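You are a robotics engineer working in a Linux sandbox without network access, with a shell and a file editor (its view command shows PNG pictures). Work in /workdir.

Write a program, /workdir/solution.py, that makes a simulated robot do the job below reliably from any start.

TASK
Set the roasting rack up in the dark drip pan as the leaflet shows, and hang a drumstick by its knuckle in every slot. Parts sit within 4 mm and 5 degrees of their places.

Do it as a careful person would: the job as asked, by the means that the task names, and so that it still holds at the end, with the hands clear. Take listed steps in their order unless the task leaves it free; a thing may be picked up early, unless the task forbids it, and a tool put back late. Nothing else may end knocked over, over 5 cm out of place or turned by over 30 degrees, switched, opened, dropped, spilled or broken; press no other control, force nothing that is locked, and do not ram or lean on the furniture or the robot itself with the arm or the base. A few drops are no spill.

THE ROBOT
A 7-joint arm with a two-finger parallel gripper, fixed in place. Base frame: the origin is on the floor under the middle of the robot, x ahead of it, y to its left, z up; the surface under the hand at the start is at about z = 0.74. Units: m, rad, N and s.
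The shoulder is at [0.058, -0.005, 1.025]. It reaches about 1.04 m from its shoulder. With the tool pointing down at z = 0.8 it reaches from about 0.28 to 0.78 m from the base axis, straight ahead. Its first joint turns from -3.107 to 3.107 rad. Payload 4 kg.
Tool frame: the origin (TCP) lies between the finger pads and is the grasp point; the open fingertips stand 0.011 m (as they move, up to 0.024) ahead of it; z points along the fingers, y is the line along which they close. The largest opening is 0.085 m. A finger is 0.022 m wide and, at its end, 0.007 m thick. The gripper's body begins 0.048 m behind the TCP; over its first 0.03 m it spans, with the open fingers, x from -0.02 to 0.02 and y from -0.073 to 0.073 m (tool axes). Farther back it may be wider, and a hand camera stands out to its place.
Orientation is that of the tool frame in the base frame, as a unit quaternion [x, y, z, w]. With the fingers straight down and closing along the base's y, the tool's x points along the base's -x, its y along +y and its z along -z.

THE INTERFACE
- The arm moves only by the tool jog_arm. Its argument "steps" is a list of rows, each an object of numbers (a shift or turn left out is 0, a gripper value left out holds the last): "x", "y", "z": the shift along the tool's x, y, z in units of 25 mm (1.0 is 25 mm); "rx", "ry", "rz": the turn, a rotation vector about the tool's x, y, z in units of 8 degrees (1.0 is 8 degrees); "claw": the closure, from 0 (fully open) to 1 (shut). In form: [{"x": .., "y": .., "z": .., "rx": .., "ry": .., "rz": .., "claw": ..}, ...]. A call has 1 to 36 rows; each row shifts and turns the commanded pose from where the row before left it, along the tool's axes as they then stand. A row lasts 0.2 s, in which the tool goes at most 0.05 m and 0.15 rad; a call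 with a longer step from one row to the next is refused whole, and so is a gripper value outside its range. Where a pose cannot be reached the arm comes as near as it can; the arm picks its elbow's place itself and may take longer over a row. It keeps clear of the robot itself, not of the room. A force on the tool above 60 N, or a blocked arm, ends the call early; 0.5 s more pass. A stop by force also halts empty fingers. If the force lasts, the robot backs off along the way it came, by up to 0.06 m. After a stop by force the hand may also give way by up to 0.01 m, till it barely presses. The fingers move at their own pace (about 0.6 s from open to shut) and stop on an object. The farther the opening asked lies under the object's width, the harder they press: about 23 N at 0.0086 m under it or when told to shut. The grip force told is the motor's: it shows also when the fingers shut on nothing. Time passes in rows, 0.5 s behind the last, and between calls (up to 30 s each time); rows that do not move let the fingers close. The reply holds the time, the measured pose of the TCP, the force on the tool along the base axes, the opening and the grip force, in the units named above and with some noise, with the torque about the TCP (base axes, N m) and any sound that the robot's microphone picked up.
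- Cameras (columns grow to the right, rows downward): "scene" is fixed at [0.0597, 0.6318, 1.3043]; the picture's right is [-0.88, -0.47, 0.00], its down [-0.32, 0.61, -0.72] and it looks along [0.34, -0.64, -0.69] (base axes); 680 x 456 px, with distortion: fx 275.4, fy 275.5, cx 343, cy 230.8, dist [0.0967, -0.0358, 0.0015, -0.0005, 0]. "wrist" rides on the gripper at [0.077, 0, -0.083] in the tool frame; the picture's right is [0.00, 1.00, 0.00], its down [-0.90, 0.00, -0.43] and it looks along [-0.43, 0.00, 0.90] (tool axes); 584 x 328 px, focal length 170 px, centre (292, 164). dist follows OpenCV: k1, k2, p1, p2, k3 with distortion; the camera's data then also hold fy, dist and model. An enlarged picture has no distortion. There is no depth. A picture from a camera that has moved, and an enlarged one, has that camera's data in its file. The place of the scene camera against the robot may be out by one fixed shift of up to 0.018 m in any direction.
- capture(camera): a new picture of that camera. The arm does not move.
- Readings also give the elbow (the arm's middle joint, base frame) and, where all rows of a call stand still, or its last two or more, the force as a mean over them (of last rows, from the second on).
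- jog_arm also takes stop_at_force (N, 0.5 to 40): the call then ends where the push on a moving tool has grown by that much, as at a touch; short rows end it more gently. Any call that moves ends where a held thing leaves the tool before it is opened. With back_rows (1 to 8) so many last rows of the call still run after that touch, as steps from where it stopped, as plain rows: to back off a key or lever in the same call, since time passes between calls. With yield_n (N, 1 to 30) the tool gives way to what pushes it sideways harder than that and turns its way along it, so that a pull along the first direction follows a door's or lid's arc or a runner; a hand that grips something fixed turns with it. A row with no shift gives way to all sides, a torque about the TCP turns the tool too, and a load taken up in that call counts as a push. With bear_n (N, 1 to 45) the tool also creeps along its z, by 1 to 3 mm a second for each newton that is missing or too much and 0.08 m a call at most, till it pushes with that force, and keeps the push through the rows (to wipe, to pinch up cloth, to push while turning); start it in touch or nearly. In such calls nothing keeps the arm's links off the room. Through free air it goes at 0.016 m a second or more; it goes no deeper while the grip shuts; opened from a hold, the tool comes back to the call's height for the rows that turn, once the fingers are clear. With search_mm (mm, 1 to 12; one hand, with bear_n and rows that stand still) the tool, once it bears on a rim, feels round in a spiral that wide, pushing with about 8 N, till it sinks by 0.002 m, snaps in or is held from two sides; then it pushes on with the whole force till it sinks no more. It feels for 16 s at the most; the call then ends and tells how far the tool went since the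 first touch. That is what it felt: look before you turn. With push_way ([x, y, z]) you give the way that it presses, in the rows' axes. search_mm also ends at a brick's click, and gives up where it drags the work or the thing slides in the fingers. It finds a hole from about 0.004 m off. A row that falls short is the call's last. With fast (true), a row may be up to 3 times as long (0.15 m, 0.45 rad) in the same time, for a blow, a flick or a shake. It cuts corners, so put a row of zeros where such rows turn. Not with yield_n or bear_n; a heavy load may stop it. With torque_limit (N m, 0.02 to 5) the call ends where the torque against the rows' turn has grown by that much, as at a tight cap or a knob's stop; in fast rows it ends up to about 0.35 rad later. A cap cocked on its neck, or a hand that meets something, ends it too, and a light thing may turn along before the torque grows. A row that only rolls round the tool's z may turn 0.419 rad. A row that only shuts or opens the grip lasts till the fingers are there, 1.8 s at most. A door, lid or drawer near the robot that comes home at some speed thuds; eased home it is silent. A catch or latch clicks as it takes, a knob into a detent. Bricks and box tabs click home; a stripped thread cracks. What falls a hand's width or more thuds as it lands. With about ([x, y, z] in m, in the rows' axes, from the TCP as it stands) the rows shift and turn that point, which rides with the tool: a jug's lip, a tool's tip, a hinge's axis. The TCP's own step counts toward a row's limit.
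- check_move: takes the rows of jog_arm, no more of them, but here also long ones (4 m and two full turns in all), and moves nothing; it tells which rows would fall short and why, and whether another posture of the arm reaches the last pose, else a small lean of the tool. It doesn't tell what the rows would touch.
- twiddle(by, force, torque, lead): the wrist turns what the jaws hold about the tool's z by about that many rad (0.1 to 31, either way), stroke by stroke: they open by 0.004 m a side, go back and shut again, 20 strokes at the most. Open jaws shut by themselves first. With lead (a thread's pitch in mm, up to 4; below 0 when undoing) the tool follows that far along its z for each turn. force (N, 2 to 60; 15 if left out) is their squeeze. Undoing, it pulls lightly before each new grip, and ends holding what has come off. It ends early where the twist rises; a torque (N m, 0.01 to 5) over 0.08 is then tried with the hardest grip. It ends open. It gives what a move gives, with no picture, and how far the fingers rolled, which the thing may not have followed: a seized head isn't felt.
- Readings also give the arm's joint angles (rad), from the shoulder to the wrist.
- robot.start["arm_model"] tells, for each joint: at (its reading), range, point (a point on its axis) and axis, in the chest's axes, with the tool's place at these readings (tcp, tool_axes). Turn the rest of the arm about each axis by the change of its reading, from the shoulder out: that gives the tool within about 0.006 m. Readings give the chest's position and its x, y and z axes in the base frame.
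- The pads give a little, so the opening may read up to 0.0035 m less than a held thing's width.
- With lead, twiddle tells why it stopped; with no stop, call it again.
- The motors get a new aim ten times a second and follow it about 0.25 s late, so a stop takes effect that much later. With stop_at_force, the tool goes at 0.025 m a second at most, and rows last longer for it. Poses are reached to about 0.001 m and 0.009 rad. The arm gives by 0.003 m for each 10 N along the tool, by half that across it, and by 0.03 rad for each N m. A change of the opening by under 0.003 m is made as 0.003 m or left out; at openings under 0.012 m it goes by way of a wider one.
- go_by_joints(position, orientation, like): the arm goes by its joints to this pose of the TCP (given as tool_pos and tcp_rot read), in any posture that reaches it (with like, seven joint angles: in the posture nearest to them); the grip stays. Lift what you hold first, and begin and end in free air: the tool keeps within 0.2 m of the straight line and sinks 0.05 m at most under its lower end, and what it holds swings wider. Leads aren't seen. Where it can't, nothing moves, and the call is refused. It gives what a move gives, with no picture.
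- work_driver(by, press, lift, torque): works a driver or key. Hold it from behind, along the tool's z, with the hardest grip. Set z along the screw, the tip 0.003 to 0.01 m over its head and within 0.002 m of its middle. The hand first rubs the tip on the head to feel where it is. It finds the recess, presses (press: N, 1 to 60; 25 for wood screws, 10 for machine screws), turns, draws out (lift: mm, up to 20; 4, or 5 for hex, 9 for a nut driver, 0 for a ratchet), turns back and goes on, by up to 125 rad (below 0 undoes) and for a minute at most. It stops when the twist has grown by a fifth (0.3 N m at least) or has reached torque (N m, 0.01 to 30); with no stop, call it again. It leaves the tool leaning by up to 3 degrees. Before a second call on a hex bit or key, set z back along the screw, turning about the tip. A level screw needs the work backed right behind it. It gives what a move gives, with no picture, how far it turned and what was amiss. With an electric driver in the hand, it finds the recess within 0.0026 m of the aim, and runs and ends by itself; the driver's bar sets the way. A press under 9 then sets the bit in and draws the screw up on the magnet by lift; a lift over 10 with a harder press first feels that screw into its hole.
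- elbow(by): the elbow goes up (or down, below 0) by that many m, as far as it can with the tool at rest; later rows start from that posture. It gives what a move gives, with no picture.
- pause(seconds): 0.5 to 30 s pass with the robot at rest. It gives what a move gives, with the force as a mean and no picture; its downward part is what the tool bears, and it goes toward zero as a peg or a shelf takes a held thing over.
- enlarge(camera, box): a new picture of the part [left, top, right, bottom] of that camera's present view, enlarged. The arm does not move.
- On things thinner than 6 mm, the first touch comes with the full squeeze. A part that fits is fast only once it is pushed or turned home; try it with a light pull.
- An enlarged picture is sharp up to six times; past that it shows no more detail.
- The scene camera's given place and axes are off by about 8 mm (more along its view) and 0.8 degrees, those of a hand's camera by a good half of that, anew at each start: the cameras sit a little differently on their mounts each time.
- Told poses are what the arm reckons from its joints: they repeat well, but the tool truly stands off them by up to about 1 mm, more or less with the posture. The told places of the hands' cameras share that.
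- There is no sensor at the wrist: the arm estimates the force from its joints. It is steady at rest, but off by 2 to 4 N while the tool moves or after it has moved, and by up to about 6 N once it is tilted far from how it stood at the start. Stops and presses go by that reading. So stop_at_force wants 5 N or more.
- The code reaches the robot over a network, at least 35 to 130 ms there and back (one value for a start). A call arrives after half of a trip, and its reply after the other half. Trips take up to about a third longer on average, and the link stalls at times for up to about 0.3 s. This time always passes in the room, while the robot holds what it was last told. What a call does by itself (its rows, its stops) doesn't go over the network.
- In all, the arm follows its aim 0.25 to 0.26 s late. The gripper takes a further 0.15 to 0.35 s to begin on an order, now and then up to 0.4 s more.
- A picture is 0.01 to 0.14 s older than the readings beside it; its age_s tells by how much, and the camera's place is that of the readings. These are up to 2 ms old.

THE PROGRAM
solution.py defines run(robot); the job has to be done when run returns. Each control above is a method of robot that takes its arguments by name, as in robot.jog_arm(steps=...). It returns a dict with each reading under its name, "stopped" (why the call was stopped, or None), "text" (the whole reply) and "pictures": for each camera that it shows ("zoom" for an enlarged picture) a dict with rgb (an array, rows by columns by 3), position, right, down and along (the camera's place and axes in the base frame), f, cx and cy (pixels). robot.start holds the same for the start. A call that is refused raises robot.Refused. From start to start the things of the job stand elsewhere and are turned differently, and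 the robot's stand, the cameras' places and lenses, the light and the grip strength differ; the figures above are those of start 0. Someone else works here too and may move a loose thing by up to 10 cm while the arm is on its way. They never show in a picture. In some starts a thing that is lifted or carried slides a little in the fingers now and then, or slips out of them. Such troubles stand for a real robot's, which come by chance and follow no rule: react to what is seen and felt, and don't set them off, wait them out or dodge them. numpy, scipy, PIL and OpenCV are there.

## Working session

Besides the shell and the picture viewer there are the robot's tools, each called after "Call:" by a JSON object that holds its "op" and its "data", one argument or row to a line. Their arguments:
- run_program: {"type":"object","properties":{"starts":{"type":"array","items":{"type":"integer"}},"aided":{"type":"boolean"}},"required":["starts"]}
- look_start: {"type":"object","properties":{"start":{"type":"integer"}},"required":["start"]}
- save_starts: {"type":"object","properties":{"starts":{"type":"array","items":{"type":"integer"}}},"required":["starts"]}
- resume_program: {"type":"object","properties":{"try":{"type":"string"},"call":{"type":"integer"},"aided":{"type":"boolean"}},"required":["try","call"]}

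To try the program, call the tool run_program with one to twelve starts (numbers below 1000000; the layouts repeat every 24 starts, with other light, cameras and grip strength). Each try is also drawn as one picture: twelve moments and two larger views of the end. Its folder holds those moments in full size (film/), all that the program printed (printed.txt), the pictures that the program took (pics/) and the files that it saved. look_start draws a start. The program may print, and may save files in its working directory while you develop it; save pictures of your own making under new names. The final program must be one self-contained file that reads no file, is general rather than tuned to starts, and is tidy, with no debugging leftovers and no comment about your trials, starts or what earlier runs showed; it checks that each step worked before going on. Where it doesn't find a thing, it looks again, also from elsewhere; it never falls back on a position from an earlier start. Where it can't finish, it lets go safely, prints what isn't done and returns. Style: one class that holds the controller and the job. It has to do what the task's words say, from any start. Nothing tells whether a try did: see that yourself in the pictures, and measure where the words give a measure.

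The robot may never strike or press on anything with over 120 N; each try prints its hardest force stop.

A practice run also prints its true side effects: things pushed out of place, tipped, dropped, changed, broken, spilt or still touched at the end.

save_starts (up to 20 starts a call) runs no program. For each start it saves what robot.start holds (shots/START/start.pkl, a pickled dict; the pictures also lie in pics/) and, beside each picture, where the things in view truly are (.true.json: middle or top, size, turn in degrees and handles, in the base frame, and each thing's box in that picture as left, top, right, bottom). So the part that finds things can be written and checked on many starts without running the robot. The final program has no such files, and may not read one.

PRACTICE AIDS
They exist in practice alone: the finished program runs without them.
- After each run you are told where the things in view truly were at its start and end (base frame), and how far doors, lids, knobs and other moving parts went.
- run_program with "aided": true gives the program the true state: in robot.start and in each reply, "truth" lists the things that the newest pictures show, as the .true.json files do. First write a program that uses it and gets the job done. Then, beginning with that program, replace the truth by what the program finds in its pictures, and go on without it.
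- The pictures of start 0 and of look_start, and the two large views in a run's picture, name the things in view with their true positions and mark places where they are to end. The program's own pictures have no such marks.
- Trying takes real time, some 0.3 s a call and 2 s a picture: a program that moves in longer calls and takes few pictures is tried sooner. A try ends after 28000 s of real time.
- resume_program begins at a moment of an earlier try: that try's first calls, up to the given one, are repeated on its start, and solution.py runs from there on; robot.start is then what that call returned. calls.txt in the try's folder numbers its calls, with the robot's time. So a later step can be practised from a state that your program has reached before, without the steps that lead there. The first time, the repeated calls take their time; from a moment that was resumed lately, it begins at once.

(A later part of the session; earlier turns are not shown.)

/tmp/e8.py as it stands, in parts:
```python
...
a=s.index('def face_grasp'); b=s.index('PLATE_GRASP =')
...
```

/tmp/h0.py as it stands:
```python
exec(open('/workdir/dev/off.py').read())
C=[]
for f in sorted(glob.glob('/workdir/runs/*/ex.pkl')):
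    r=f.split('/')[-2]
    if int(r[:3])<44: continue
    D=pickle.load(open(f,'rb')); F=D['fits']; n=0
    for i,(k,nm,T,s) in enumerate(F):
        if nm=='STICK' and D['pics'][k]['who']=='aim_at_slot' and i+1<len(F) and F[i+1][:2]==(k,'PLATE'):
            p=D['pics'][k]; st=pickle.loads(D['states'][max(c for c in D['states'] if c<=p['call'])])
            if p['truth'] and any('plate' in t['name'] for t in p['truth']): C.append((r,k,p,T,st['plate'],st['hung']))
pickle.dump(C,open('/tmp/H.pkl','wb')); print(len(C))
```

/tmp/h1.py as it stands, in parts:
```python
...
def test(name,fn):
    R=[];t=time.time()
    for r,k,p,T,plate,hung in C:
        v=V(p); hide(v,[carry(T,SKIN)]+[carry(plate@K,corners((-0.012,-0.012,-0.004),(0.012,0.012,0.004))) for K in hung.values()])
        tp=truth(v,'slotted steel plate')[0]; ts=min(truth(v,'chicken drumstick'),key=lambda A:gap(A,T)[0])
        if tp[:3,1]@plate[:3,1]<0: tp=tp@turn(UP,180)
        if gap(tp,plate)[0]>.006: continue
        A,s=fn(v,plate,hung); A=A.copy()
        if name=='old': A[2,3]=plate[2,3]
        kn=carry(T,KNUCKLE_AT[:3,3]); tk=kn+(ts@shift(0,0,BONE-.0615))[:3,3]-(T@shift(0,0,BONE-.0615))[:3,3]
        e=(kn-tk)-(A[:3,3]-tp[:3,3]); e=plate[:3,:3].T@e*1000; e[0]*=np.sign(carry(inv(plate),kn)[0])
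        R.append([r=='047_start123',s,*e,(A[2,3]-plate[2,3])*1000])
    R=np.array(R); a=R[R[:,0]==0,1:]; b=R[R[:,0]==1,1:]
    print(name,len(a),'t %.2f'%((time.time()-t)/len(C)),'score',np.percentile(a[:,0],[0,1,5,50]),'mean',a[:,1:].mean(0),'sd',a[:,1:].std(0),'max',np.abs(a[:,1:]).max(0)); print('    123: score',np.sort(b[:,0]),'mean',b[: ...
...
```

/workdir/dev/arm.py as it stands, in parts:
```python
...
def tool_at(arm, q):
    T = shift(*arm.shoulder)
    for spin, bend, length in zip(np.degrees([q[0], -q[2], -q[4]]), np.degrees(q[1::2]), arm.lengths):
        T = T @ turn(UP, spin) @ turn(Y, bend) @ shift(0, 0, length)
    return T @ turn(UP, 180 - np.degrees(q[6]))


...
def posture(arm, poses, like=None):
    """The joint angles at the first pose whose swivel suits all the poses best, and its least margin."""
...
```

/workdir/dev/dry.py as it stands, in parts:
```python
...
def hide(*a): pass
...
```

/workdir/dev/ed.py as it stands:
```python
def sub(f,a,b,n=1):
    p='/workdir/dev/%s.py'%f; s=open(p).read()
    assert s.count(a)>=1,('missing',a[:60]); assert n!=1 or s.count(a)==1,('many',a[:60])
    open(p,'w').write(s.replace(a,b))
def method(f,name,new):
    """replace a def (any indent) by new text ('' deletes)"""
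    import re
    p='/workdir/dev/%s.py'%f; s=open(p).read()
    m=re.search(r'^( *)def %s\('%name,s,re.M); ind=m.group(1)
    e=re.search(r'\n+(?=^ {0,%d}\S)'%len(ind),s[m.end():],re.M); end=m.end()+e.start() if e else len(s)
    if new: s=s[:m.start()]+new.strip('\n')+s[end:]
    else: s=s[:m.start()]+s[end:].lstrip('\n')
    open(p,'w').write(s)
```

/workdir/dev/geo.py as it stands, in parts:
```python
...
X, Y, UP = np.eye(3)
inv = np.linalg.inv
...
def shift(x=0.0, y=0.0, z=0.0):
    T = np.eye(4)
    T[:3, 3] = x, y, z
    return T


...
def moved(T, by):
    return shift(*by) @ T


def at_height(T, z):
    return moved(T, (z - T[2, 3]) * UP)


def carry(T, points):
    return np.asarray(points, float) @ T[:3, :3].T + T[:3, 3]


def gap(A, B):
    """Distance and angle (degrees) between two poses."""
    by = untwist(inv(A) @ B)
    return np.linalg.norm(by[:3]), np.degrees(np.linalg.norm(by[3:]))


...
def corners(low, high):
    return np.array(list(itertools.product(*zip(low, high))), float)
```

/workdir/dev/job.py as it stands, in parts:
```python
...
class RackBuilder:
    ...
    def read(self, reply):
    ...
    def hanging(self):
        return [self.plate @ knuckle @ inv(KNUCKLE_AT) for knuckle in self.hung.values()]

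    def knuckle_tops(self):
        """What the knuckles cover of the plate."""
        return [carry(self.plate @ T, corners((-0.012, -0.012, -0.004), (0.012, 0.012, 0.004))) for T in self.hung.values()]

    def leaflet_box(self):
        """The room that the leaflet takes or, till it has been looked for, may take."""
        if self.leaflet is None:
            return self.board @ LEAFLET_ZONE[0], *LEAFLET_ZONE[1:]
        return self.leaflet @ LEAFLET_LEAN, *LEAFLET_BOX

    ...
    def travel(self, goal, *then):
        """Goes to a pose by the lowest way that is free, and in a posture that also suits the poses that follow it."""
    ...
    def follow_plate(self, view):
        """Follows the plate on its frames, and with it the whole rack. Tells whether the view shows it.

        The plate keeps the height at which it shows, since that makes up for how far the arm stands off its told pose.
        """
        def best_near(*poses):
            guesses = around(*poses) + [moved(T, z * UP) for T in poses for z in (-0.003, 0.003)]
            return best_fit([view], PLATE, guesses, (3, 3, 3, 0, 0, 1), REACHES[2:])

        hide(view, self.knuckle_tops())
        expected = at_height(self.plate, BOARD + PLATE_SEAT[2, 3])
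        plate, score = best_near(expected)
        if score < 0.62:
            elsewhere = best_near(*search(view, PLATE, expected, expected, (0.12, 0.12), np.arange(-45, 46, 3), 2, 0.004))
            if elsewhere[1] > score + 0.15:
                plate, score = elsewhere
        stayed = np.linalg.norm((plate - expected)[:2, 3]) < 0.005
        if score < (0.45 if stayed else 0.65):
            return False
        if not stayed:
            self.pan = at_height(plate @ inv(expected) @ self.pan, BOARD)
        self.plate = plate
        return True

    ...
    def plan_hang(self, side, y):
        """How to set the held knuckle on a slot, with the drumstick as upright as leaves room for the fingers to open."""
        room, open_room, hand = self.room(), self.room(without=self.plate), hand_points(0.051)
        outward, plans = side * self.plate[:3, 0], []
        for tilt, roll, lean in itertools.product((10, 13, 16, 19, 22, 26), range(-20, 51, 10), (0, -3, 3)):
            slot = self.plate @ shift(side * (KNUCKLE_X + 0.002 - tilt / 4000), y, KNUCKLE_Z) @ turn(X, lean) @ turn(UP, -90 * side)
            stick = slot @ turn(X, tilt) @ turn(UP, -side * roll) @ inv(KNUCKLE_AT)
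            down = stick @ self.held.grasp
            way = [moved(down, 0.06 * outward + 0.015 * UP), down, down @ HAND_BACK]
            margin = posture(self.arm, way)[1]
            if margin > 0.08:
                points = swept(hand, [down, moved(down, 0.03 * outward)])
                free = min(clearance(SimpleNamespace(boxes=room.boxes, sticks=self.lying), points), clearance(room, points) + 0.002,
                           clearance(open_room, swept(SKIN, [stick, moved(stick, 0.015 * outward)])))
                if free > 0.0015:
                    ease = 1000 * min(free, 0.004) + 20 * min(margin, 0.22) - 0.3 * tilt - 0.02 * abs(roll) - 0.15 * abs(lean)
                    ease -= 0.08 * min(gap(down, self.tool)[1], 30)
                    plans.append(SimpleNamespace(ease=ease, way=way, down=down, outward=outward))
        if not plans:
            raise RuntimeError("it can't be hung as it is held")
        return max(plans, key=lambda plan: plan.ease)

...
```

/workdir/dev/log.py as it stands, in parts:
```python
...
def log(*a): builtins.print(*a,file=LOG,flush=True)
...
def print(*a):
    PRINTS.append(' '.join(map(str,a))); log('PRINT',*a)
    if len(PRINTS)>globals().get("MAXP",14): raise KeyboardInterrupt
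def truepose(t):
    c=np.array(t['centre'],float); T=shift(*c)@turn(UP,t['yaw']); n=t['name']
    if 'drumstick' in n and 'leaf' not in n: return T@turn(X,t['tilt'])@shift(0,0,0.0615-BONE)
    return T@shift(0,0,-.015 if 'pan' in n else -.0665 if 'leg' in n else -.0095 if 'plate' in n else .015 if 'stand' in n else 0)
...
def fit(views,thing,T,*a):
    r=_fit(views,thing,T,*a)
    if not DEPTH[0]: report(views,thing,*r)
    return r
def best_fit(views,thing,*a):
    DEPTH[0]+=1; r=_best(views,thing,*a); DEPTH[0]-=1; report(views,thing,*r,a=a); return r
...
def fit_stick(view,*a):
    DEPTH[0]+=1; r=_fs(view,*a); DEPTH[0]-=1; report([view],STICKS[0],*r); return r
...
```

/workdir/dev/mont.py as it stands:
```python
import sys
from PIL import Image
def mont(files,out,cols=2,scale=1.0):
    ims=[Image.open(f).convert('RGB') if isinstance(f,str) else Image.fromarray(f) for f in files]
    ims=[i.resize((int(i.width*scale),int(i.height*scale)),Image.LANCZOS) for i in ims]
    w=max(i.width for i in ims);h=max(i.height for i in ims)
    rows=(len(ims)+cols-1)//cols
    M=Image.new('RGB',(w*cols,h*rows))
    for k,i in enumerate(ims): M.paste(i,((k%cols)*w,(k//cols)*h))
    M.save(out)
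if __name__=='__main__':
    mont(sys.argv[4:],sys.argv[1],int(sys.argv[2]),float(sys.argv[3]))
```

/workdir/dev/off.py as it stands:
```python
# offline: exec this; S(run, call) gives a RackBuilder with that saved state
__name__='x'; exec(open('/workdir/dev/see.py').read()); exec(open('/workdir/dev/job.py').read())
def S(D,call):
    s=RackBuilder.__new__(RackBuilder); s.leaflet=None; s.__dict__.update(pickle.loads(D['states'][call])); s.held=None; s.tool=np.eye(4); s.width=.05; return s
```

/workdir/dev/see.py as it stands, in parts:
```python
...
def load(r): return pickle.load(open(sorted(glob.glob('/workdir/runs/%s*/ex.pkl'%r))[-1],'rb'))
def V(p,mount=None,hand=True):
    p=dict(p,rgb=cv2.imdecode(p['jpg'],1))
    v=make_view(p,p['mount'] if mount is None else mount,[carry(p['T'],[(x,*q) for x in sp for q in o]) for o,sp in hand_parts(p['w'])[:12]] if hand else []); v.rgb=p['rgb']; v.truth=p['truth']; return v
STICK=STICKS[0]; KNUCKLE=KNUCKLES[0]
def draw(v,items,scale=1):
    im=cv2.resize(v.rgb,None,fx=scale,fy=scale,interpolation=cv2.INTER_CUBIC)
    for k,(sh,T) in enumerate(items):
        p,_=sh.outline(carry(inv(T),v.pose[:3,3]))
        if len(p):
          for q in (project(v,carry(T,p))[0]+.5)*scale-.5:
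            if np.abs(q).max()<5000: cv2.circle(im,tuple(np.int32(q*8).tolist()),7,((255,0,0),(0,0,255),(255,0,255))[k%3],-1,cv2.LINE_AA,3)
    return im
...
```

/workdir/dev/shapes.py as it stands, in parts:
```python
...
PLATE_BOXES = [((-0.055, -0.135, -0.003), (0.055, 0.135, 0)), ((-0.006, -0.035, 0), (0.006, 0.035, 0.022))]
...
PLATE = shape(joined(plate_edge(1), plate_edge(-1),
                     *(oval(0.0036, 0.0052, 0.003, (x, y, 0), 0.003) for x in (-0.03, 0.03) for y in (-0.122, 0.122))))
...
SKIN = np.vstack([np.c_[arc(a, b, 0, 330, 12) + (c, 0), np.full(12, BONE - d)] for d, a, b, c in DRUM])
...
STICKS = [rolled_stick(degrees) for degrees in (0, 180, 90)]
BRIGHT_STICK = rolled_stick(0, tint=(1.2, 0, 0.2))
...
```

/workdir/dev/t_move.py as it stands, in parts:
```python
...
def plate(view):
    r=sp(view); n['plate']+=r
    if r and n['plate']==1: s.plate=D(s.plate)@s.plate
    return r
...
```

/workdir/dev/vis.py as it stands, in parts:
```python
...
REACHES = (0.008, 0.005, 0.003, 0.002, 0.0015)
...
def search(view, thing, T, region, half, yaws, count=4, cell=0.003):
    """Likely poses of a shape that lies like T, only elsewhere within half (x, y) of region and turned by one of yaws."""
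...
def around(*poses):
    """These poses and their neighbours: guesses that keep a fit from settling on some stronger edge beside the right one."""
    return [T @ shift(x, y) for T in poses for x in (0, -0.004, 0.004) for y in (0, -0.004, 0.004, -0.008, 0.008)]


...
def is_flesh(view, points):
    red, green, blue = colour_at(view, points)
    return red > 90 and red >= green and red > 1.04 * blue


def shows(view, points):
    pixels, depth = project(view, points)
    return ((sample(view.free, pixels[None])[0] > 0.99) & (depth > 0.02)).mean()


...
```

```bash
cd /workdir; grep -n "" runs/048_start144/log.txt | awk '/PRINT/{c++} c>=1' | grep -v "KNUCKLE\|follow_plate\|pinch\|nudge\|set_knuckle" | head -100 | cut -c1-150
```

```text
117:PRINT Trouble with a drumstick: it slipped out of the fingers
118:recover [] t=390 call=200
119:    fit 46 PLATE best_near 0.96 [1.1 0.  1.5 0.  0.  0.3] 
122:    knuckles -1,84:35.7/-0 -1,28:35.4/-0
123:hang [-1.0, -0.028] t=407 call=213
124:    sticks 55 5 true 5 [0, 1, 1, 0, 0]
125:    sticks 56 5 true 5 [1, 1, 1, 0, 0]
126:    sticks 57 5 true 5 [1, 0, 1, 1, 0]
127:    sticks 58 5 true 5 [1, 0, 1, 1, 1]
128:    sticks 59 5 true 5 [2, 0, 1, 1, 1]
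129:    sticks 60 5 true 5 [2, 1, 0, 0, 0]
130:    sticks 61 5 true 5 [1, 1, 0, 0, 0]
131:    sticks 62 5 true 5 [1, 1, 0, 0, 0]
132:    pick [-213. -111.   20.] handy lean 10 spare 9.1
133:    sticks 63 5 true 5 [0, 1, 0, 0, 0]
134:    took w 42.5 F 32.9
135:    fit 64 STICK measure_stick 0.89 [-0.  -0.9 -0.1  0.7 -0.3  0.7] 
136:    inhand [ 0.4 -1.   0.1 -3.2 -0.4  0.5]
137:    plan tilt 10 roll -10 m 0.25
138:    fit 65 STICK measure_stick 0.89 [-0.3 -2.  -0.5 -0.9 -1.3  1.6] 
139:    inhand [-0.1 -2.6  0.7 -4.7  0.2  0.8]
140:    fit 65 PLATE best_near 0.83 [1.4 0.  0.6 0.  0.  0.3] 
141:    plan tilt 10 roll -10 m 0.24
142:    fit 66 STICK measure_stick 0.98 [ 0.7 -1.1 -0.1 -0.3 -2.   1.7] 
143:    inhand [ 0.2 -0.9  0.4 -3.8 -0.1  1.2]
145:    fit 67 PLATE best_near 0.96 [0.8 0.2 1.6 0.  0.  0.3] 
149:    fit 69 PLATE best_near 0.97 [1.  0.1 1.3 0.  0.  0.4] 
151:hang [-1.0, -0.084] t=533 call=270
152:    sticks 71 4 true 5 [389, 2, 1, 1, 1]
153:    sticks 72 4 true 5 [389, 2, 1, 1, 1]
154:    sticks 73 4 true 5 [386, 0, 1, 1, 0]
155:    sticks 74 4 true 5 [386, 0, 1, 1, 1]
156:    sticks 75 5 true 5 [0, 0, 1, 1, 1]
157:    pick [-171. -144.   20.] handy lean 16 spare 1.5
158:    sticks 76 5 true 5 [0, 0, 1, 1, 1]
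159:    took w 41.3 F 22.4
160:    fit 77 STICK measure_stick 0.71 [-0.2 -2.6 -1.   5.1  1.8  0.1] 
161:    inhand [ 0.3 -5.4 -0.9  7.9 -0.1  0.8]
162:    plan tilt 13 roll 11 m 0.23
163:    fit 78 STICK measure_stick 0.69 [-1.7 -2.8  0.6 -1.4  2.1 -9.4] 
164:    inhand [ -0.1 -10.2  -2.1  35.3   3.4   2.4]
165:    fit 78 PLATE best_near 0.74 [ 0.1 -0.6  0.8  0.   0.   0.5] 
166:PRINT Trouble with a drumstick: it can't be hung as it is held
167:recover [] t=577 call=293
168:put_down [] t=577 call=293
169:    CLEAR -1.1 ()
170:    fit 79 PLATE best_near 0.94 [1.  0.1 1.2 0.  0.  0.3] 
174:    knuckles -1,84:35.7/-0 -1,28:35.4/-0 -1,-28:36.1/-0
175:hang [-1.0, -0.084] t=605 call=310
176:    sticks 88 5 true 5 [1, 0, 1, 1, 1]
177:    pick [-215. -109.   20.] handy lean 11 spare 8.7
178:    sticks 89 5 true 5 [0, 0, 1, 1, 1]
179:    took w 41.3 F 23.3
180:    fit 90 STICK measure_stick 0.83 [-0.2 -3.1 -0.4  0.3 -0.  -0.2] 
181:    inhand [-0.3 -3.  -0.6 -3.  -0.5 -0.2]
182:    plan tilt 16 roll 11 m 0.28
183:    STOP 633.5 the held thing left the tool; the commanded pose is now the measured one 
184:PRINT Trouble with a drumstick: it slipped out of the fingers
185:recover [] t=634 call=322
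186:    MOVED chicken drumstick [0.165, 0.159, 0.063] -138.0 96
187:    fit 91 PLATE best_near 0.96 [1.  0.2 1.3 0.  0.  0.4] 
191:    knuckles -1,84:35.7/-0 -1,28:35.4/-0 -1,-28:36.1/-0
192:hang [-1.0, -0.084] t=644 call=332
193:    sticks 100 4 true 5 [838, 0, 1, 1, 1]
194:    sticks 101 4 true 5 [838, 0, 1, 1, 1]
195:    sticks 102 4 true 5 [838, 0, 1, 1, 0]
196:    sticks 103 4 true 5 [838, 0, 1, 2, 1]
197:    sticks 104 4 true 5 [838, 0, 1, 2, 1]
198:    sticks 105 4 true 5 [838, 1, 0, 0, 0]
199:    sticks 106 4 true 5 [838, 1, 0, 0, 0]
200:    sticks 107 4 true 5 [838, 0, 0, 0, 0]
201:    pick [213. 111.  20.] handy lean 11 spare 7.9
202:    sticks 108 4 true 5 [839, 2, 1, 1, 1]
203:    took w 42.0 F 30.3
204:    fit 109 STICK measure_stick 0.96 [-0.5 -0.1 -0.9  1.5 -0.   0.2] 
205:    inhand [-0.2 -0.7  0.1 -2.2 -0.4  0.3]
206:    plan tilt 16 roll 21 m 0.34
207:    fit 110 STICK measure_stick 0.94 [-3.1 -2.3  0.6 -3.3  9.7  2.9] 
208:    inhand [-0.1 -0.7  0.7 -3.4 -0.   0.5]
209:    fit 110 PLATE best_near 0.64 [0.1 0.1 1.  0.  0.  0.5] 
210:    plan tilt 16 roll 21 m 0.36
211:    fit 111 STICK measure_stick 0.94 [-2.6 -2.1  0.3 -2.2  9.1  2.8] 
212:    inhand [ 0.1  0.5  0.9 -2.2 -0.2  0.8]
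214:    fit 112 PLATE best_near 0.96 [0.9 0.3 1.5 0.  0.  0.4] 
218:    fit 114 PLATE best_near 0.99 [1.  0.3 1.5 0.  0.  0.2] 
221:    fit 116 PLATE best_near 0.98 [1.  0.9 1.3 0.  0.  0.4] 
224:    fit 118 PLATE best_near 0.97 [ 1.  -0.1  1.   0.   0.   0.4] 
227:    fit 120 PLATE best_near 0.94 [0.7 0.4 1.4 0.  0.  0.4] 
230:    fit 122 PLATE best_near 0.99 [0.6 0.1 1.3 0.  0.  0.3] 
232:hang [1.0, 0.084] t=781 call=403
233:    sticks 124 3 true 4 [839, 1, 1, 1]
234:    sticks 125 3 true 4 [838, 0, 1, 1]
235:    sticks 126 3 true 4 [838, 0, 1, 1]
236:    sticks 127 3 true 4 [838, 0, 2, 2]
237:    sticks 128 3 true 4 [837, 1, 0, 0]
238:    sticks 129 3 true 4 [837, 1, 0, 0]
239:    sticks 130 3 true 4 [837, 1, 0, 0]
240:    sticks 131 3 true 4 [837, 1, 0, 0]
241:    pick [215.  38.  20.] handy lean 15 spare 8.3
242:    sticks 132 3 true 4 [839, 1, 1, 1]
```

View /workdir/runs/048_start144/film.png

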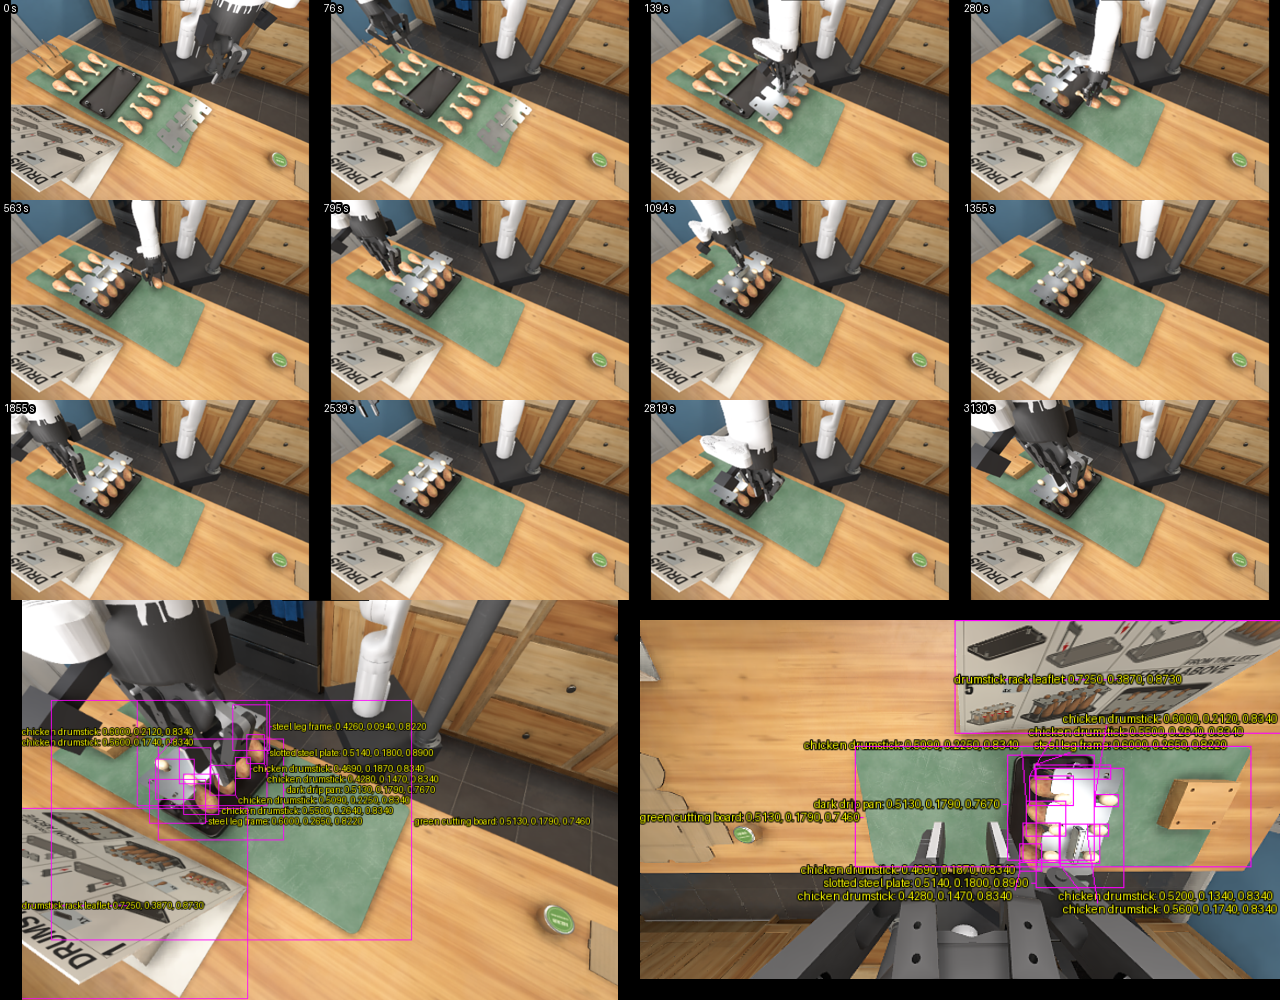

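```bash
cd /workdir
cat > /tmp/g1.py <<'E'
import glob,re,numpy as np
R=[]
for f in sorted(glob.glob('/workdir/runs/*/log.txt')):
    r=f.split('/')[-2]
    if int(r[:3]) not in (26,29,30,31,32,33,34,35,36,37,46,47,48): continue
    cur=None;ctx=''
    for l in open(f):
        if not l.startswith(' ') and not l.startswith('PRINT'): ctx=l.split()[0]
        m=re.match(r'\s+took w (\S+) F (\S+)',l)
        if m and float(m[1])>35:
            if cur and not cur['in']: R.pop()
            cur=dict(r=r,w=float(m[1]),F=float(m[2]),slip=0); cur['in']=[]; R.append(cur)
        elif m: cur=None
        m=re.match(r'\s+inhand \[([^\]]*)\]',l)
        if m and cur: cur['in'].append(np.array(m[1].split(),float))
        if 'slipped out' in l and cur and ctx in('hang','put_down') and len(cur['in'])<3: cur['slip']=1; cur['in'].append(np.zeros(6))
        if l.startswith('set_knuckle'): cur=None
for x in R: x['slide']=max([abs(a[3]+3) for a in x['in']]+[0])
for lo,hi in((0,21),(21,23),(23,25),(25,28),(28,31),(31,50)):
    s=[x for x in R if lo<=x['F']<hi]; print(lo,hi,len(s),'slips',sum(x['slip'] for x in s),'slides>12',sum(x['slide']>12 for x in s))
for lo,hi in((0,40.8),(40.8,41.6),(41.6,42.4),(42.4,50)):
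    s=[x for x in R if lo<=x['w']<hi]; print('w',lo,hi,len(s),'slips',sum(x['slip'] for x in s),'slides>12',sum(x['slide']>12 for x in s))
print([(x['r'],x['w'],x['F']) for x in R if x['slip']]); print([(x['r'],x['w'],x['F'],round(x['slide'])) for x in R if x['slide']>12])
E
python /tmp/g1.py; grep -n "" runs/048_start144/calls.txt | sed -n 316,324p | cut -c1-330; python dev/see.py 048_start123 2 1.6 30 43 69 70
```

```text
0 21 125 slips 6 slides>12 5
21 23 91 slips 1 slides>12 2
23 25 48 slips 3 slides>12 1
25 28 66 slips 2 slides>12 0
28 31 32 slips 0 slides>12 0
31 50 15 slips 0 slides>12 0
w 0 40.8 10 slips 0 slides>12 1
w 40.8 41.6 40 slips 3 slides>12 4
w 41.6 42.4 25 slips 2 slides>12 1
w 42.4 50 302 slips 7 slides>12 2
[('029_start53', 43.2, 22.4), ('037_start72', 43.3, 16.6), ('037_start72', 43.3, 17.2), ('037_start74', 42.9, 26.7), ('037_start74', 40.9, 16.2), ('037_start76', 43.1, 19.7), ('037_start76', 43.1, 19.4), ('047_start126', 42.3, 25.4), ('047_start126', 42.0, 23.7), ('048_start123', 41.1, 24.5), ('048_start144', 43.2, 18.9), ('048_start144', 41.3, 23.3)]
[('037_start54', 43.7, 16.0, 22), ('037_start57', 43.2, 22.0, 18), ('037_start74', 40.3, 16.8, 30), ('037_start76', 40.9, 12.9, 33), ('037_start76', 40.9, 11.6, 16), ('037_start76', 40.9, 11.2, 28), ('047_start126', 42.0, 23.7, 12), ('048_start144', 41.3, 22.4, 38)]
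316:316 629.2 s jog_arm
317:317 629.4 s capture
318:318 631.5 s go_by_joints
319:319 633.5 s go_by_joints
320:320 644.4 s go_by_joints
321:321 644.6 s capture
322:322 644.8 s enlarge
323:323 645.1 s enlarge
324:324 645.4 s enlarge
```

View /workdir/m1.png

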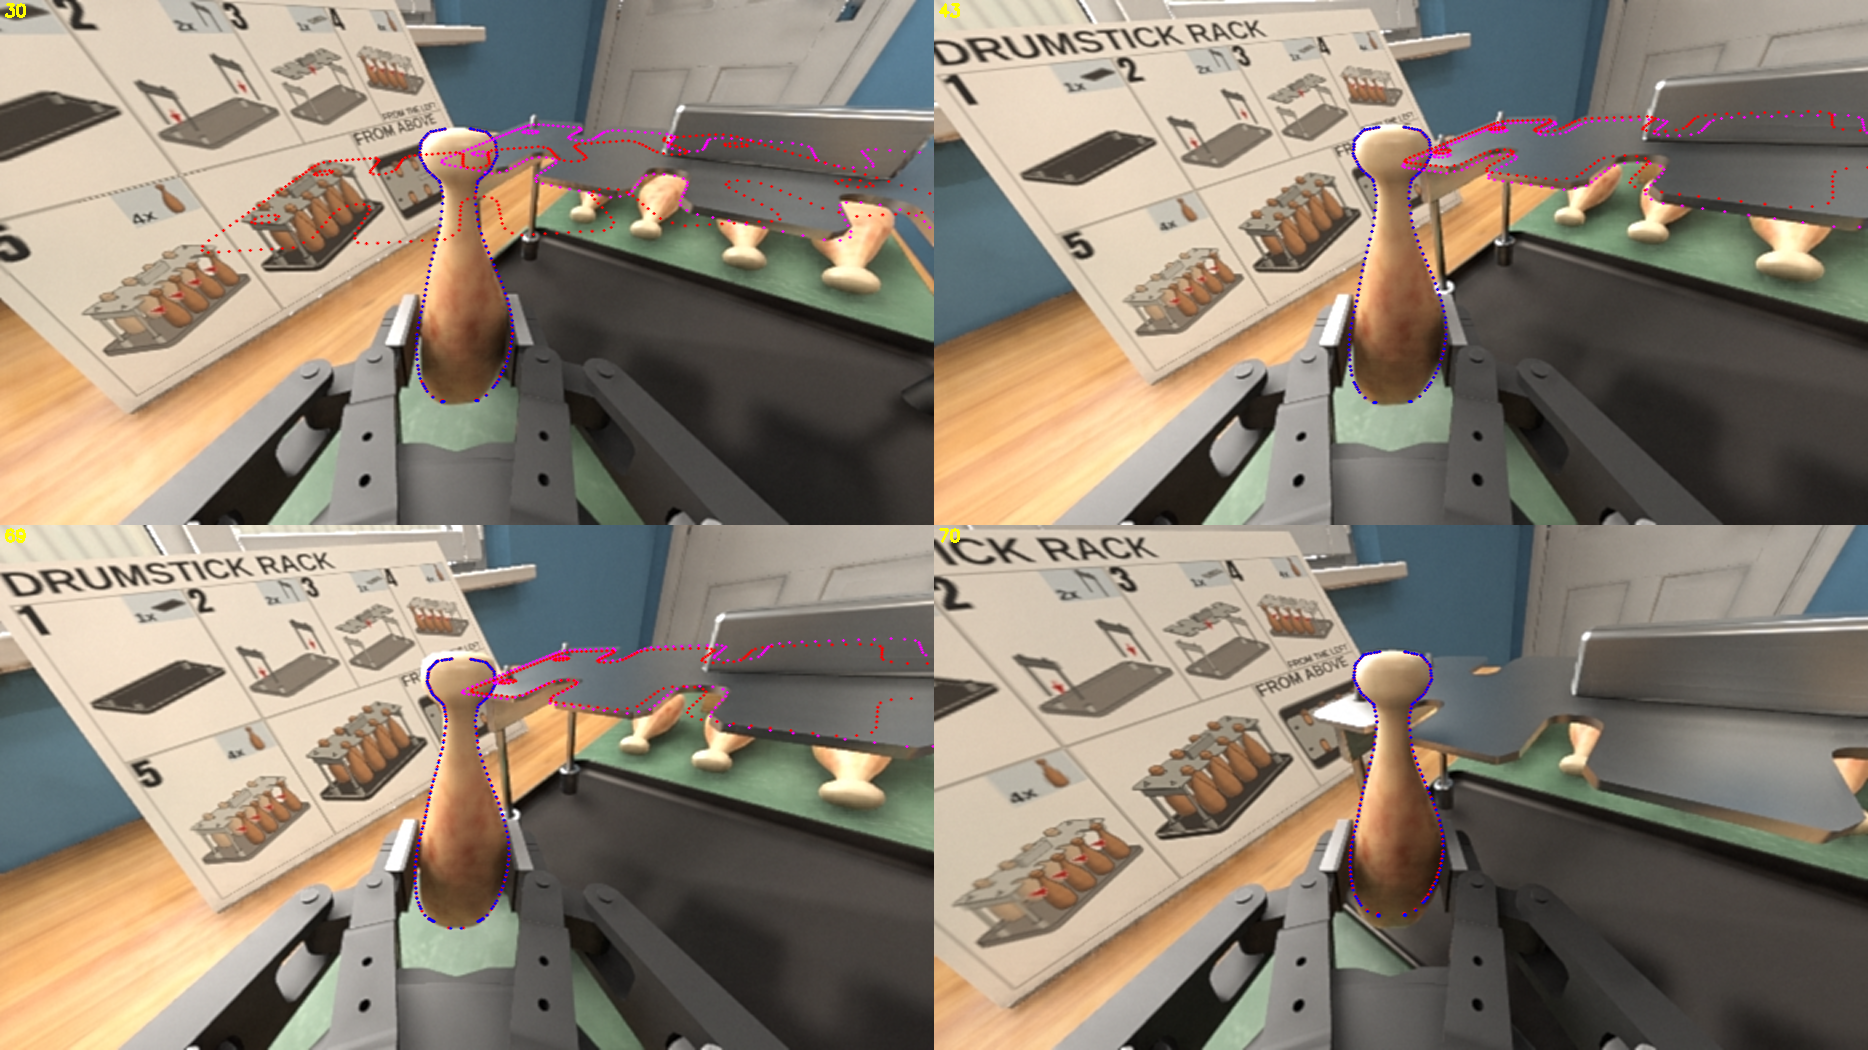

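```bash
cd /workdir; cat > /tmp/g2.py <<'E'
exec(open('/workdir/dev/off.py').read())
D=load('048_start144'); 
for k,call in ((90,310),(64,213)):
    s=S(D,call); p=D['pics'][k]; s.tool=p['T']; s.width=p['w']; T=[T for j,n,T,_ in D['fits'] if j==k and n=='STICK'][0]
    s.lying=[A for A in s.lying if gap(A,moved(T,-.08*UP))[0]>.03]
    s.held=SimpleNamespace(grasp=inv(T)@s.tool,body=SKIN); s.joints=posture(s.arm,[moved(s.tool,0*UP),moved(s.tool,-.08*UP)])[0]
    plan=s.plan_hang(-1,-.084 if k==90 else -.028)
    def swing(j):
        for q in np.linspace(s.joints,j,5)[1:]: print('   ',np.rint(1000*carry(inv(s.board),(tool_at(s.arm,q)@inv(s.held.grasp))[:3,3])),end='')
        print(); s.joints=j; s.tool=tool_at(s.arm,j)
    s.swing=swing; print(k,np.rint(1000*carry(inv(s.board),T[:3,3]))); s.travel(*plan.way)
for k in range(40,47):
    p=D['pics'][k]; print(k,p['who'],[(np.rint(1000*carry(inv(s.board),t['centre'])).tolist(),t['tilt']) for t in p['truth'] if 'chicken' in t['name'] and carry(inv(s.board),t['centre'])[0]<-.05])
E
python /tmp/g2.py
```

```text
90 [-217. -109.   97.]
    [-217. -109.   99.]    [-217. -109.  101.]    [-217. -109.  103.]    [-217. -109.  105.]
    [-216. -116.   98.]    [-205. -119.   95.]    [-186. -115.   97.]    [-166. -102.  107.]
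    [-147. -112.   98.]    [-130. -113.   97.]    [-118. -104.  103.]    [-114.  -86.  113.]
    [-114.  -86.  105.]    [-114.  -86.   98.]    [-114.  -86.   90.]    [-114.  -86.   82.]
64 [-215. -112.   99.]
    [-241.  -83.   91.]    [-248.  -59.   90.]    [-237.  -46.   89.]    [-209.  -46.   87.]
    [-197.  -28.   73.]    [-189.   -6.   64.]    [-187.   19.   63.]    [-194.   46.   69.]
    [-185.   36.   67.]    [-171.   17.   67.]    [-154.  -10.   72.]    [-135.  -43.   83.]
    [-126.  -24.   84.]    [-117.  -15.   84.]    [-110.  -17.   82.]    [-108.  -26.   80.]
40 views [([-195.0, -111.0, 18.0], 96), ([-189.0, -38.0, 18.0], 96)]
41 see_knuckle [([-195.0, -111.0, 18.0], 96), ([-189.0, -38.0, 18.0], 96)]
42 views [([-195.0, -111.0, 18.0], 96), ([-189.0, -38.0, 18.0], 96)]
43 see_knuckle [([-195.0, -111.0, 18.0], 96), ([-189.0, -38.0, 18.0], 96)]
44 pick_stick [([-195.0, -111.0, 18.0], 96), ([-189.0, -38.0, 18.0], 96)]
45 pick_stick [([-195.0, -111.0, 18.0], 96), ([-189.0, -38.0, 97.0], 96)]
46 views [([-195.0, -111.0, 18.0], 96), ([-115.0, -29.0, 61.0], 0)]
```

```bash
cd /workdir; sed -i 's/int(r\[:3\])<44/int(r[:3])<47/' /tmp/h0.py; python /tmp/h0.py; cat > /tmp/h3.py <<'E'
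import sys; sys.argv=[0,0]; exec(open('/tmp/h1.py').read().replace("r=='047_start123'","r.endswith('123')"))
def f(zs,mask,spread=(3,3,3,0,0,1)):
    def g(v,P,h):
        P=at_height(P,.881)
        if mask: hide(v,[carry(P,corners(*PLATE_BOXES[1]))])
        return best_fit([v],PLATE,around(P)+[P@shift(0,0,z) for z in zs],spread,REACHES[2:])
    return g
test('now',f((-.003,.003),0))
test('mask',f((-.003,.003),1))
test('mask6',f((-.006,-.003,.003,.006),1))
test('mask6 tilt',f((-.006,-.003,.003,.006),1,(3,3,3,.6,.6,1)))
E
python /tmp/h3.py
```

```text
123
now 96 t 0.05 score [0.58 0.58 0.65 0.78] mean [-0.84  0.28 -0.54 -0.11] sd [0.94 0.58 0.76 0.66] max [3.52 1.9  3.12 1.57]
    123: score [0.31 0.35 0.35 0.47 0.59 0.62 0.62 0.63 0.65 0.65 0.66 0.66 0.66 0.66 0.67 0.68 0.68 0.68 0.7  0.7  0.7  0.7  0.74 0.75 0.77 0.79 0.88] mean [-1.73  0.48 -0.73  1.97] sd [1.78 1.47 1.02 2.03]
mask 96 t 0.05 score [0.75 0.76 0.78 0.87] mean [-0.81  0.3  -0.54 -0.11] sd [0.94 0.56 0.75 0.66] max [3.57 1.9  3.08 1.56]
    123: score [0.41 0.44 0.48 0.64 0.76 0.76 0.77 0.77 0.77 0.78 0.8  0.8  0.8  0.8  0.8  0.8  0.8  0.81 0.81 0.81 0.84 0.84 0.84 0.86 0.87 0.88 0.9 ] mean [-1.69  0.52 -0.82  2.06] sd [1.82 1.53 0.98 2.1 ]
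mask6 96 t 0.05 score [0.75 0.76 0.78 0.87] mean [-0.81  0.3  -0.54 -0.11] sd [0.94 0.56 0.75 0.66] max [3.57 1.9  3.08 1.56]
    123: score [0.69 0.7  0.76 0.76 0.77 0.77 0.77 0.77 0.78 0.8  0.8  0.8  0.8  0.8  0.8  0.8  0.81 0.81 0.81 0.81 0.84 0.84 0.84 0.86 0.87 0.88 0.9 ] mean [-1.76  0.61 -1.06  2.31] sd [1.75 1.73 1.01 2.21]
mask6 tilt 96 t 0.05 score [0.77 0.78 0.79 0.88] mean [-0.74  0.26 -0.53 -0.12] sd [0.85 0.51 0.75 0.67] max [3.09 1.33 2.89 1.65]
    123: score [0.76 0.77 0.77 0.78 0.78 0.78 0.79 0.8  0.8  0.8  0.8  0.81 0.81 0.82 0.82 0.82 0.84 0.84 0.84 0.85 0.86 0.87 0.87 0.88 0.9  0.9  0.92] mean [-1.42  0.76 -1.    2.24] sd [1.25 1.52 0.84 2.15]
```

```bash
cd /workdir; python - <<'E'
import sys; sys.path.insert(0,'/workdir/dev')
from ed import *
sub('job','''    def knuckle_tops(self):
        """What the knuckles cover of the plate."""
        return [carry(self.plate @ T, corners((-0.012, -0.012, -0.004), (0.012, 0.012, 0.004))) for T in self.hung.values()]
''','''    def on_plate(self):
        """What may cover the plate's outline: its handle and the knuckles."""
        knuckles = [carry(self.plate @ T, corners((-0.012, -0.012, -0.004), (0.012, 0.012, 0.004))) for T in self.hung.values()]
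        return [carry(self.plate, corners(*PLATE_BOXES[1])), *knuckles]
''')
sub('job','self.knuckle_tops()','self.on_plate()',0)
sub('job','for z in (-0.003, 0.003)]','for z in (-0.006, -0.003, 0.003, 0.006)]')
sub('job','(0.45 if stayed else 0.65)','(0.5 if stayed else 0.65)')
sub('job','- 0.02 * abs(roll) -','- 0.0015 * roll ** 2 -')
E
cat > /tmp/u1.py <<'E'
exec(open('/workdir/dev/off.py').read())
import time
UPRIGHT=shift(0,0,0.042); ims=[]
for r in ['048_start144','047_start126','048_start123']:
  D=load(r); R=[]
  ks=[int(l.split()[1]) for l in open('/workdir/runs/%s/log.txt'%r) if l.startswith('    sticks')][:70]
  for k in ks:
    p=D['pics'][k]; cs=[c for c in D['states'] if c<=p['call']]
    if not cs: continue
    s=S(D,max(cs)); view=V(p)
    leaflet, *box = s.leaflet_box()
    hide(view, [carry(leaflet @ shift(0, 0.012, 0.025), corners(*box))] + [carry(T, SKIN) for T in s.hanging()])
    if s.built: hide(view, [carry(s.plate, corners(*box)) for box in PLATE_BOXES])
    up=[truepose(t) for t in p['truth'] if t['name']=='chicken drumstick' and t['tilt']<10 and t['centre'][2]<.82]
    t=time.time(); out=[]
    for T in search(view,STICKS[0],s.board@UPRIGHT,s.board,(0.3,0.16),[0],6,0.003):
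        T=fit([view],BRIGHT_STICK,T,(10,10,0,0,0,0),(0.015,0.01,0.007))[0]
        T,sc=fit_stick(view,[T],(3,3,1,0,0,0),(0.006,0.004,0.003))
        axis=np.outer(np.linspace(-0.03, 0.05, 9), UP); sh=shows(view,carry(T,SKIN))
        ok=bool(up) and gap(T,up[0])[0]<.008
        if is_flesh(view,carry(T,axis)) and sh>.65 and gap(T,view.pose)[0]<.48 or ok: out.append((round(sc,2),ok,round(sh,2)))
        if ok and len(ims)<8: ims.append(draw(view,[(STICK,T)],1))
    if up: print(k,'UP d %.2f'%gap(up[0],view.pose)[0],'shows %.2f'%shows(view,carry(up[0],SKIN)),[tuple(map(float,o)) for o in sorted(out,reverse=True)[:3]])
    R+=[(float(o[0]),k) for o in out if not o[1]]
  print(r,'false',sorted(R,reverse=True)[:8],time.time()-t)
mont(ims,'/workdir/m1.png',3,1)
E
python /tmp/u1.py
```

```text
Traceback (most recent call last):
  File "/tmp/u1.py", line 16, in <module>
    for T in search(view,STICKS[0],s.board@UPRIGHT,s.board,(0.3,0.16),[0],6,0.003):
             ~~~~~~^^^^^^^^^^^^^^^^^^^^^^^^^^^^^^^^^^^^^^^^^^^^^^^^^^^^^^^^^^^^^^^
  File "<string>", line 105, in search
ValueError: zero-size array to reduction operation maximum which has no identity
```

```bash
cd /workdir; sed -i 's/for T in search(view,STICKS\[0\]/for T in search(view,shape(oval(0.0215,0.0215,0.0215,(0,0,0),0.003))/' /tmp/u1.py; python /tmp/u1.py
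```

```text
55 UP d 0.30 shows 1.00 [(0.5400000214576721, 0.0, 1.0), (0.3799999952316284, 0.0, 1.0), (0.36000001430511475, 0.0, 0.95)]
56 UP d 0.32 shows 1.00 [(0.7099999785423279, 1.0, 1.0), (0.4099999964237213, 0.0, 1.0)]
57 UP d 0.45 shows 0.38 [(0.5099999904632568, 0.0, 1.0), (0.41999998688697815, 0.0, 1.0), (0.4099999964237213, 0.0, 1.0)]
58 UP d 0.37 shows 0.21 [(0.46000000834465027, 0.0, 1.0), (0.3799999952316284, 0.0, 1.0), (0.23999999463558197, 0.0, 1.0)]
59 UP d 0.42 shows 1.00 [(0.8199999928474426, 1.0, 1.0), (0.44999998807907104, 0.0, 1.0)]
60 UP d 0.59 shows 0.19 [(0.46000000834465027, 0.0, 1.0), (0.4300000071525574, 0.0, 1.0), (0.4300000071525574, 0.0, 1.0)]
61 UP d 0.36 shows 0.00 []
62 UP d 0.47 shows 0.40 [(0.4699999988079071, 0.0, 1.0), (0.4300000071525574, 0.0, 1.0), (0.41999998688697815, 0.0, 1.0)]
63 UP d 0.16 shows 0.80 [(0.8600000143051147, 1.0, 0.77), (0.33000001311302185, 0.0, 1.0)]
048_start144 false [(0.6200000047683716, 8), (0.5899999737739563, 8), (0.5600000023841858, 148), (0.550000011920929, 148), (0.550000011920929, 148), (0.5400000214576721, 55), (0.5299999713897705, 144), (0.5299999713897705, 128)] 0.08707332611083984
047_start126 false [(0.6100000143051147, 8), (0.5899999737739563, 66), (0.5799999833106995, 110), (0.5, 8), (0.49000000953674316, 8), (0.47999998927116394, 110), (0.4399999976158142, 110), (0.4300000071525574, 102)] 0.11451172828674316
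048_start123 false [(0.7400000095367432, 40), (0.699999988079071, 80), (0.699999988079071, 53), (0.5899999737739563, 53), (0.5899999737739563, 8), (0.5600000023841858, 40), (0.550000011920929, 80), (0.550000011920929, 66)] 0.1230020523071289
```

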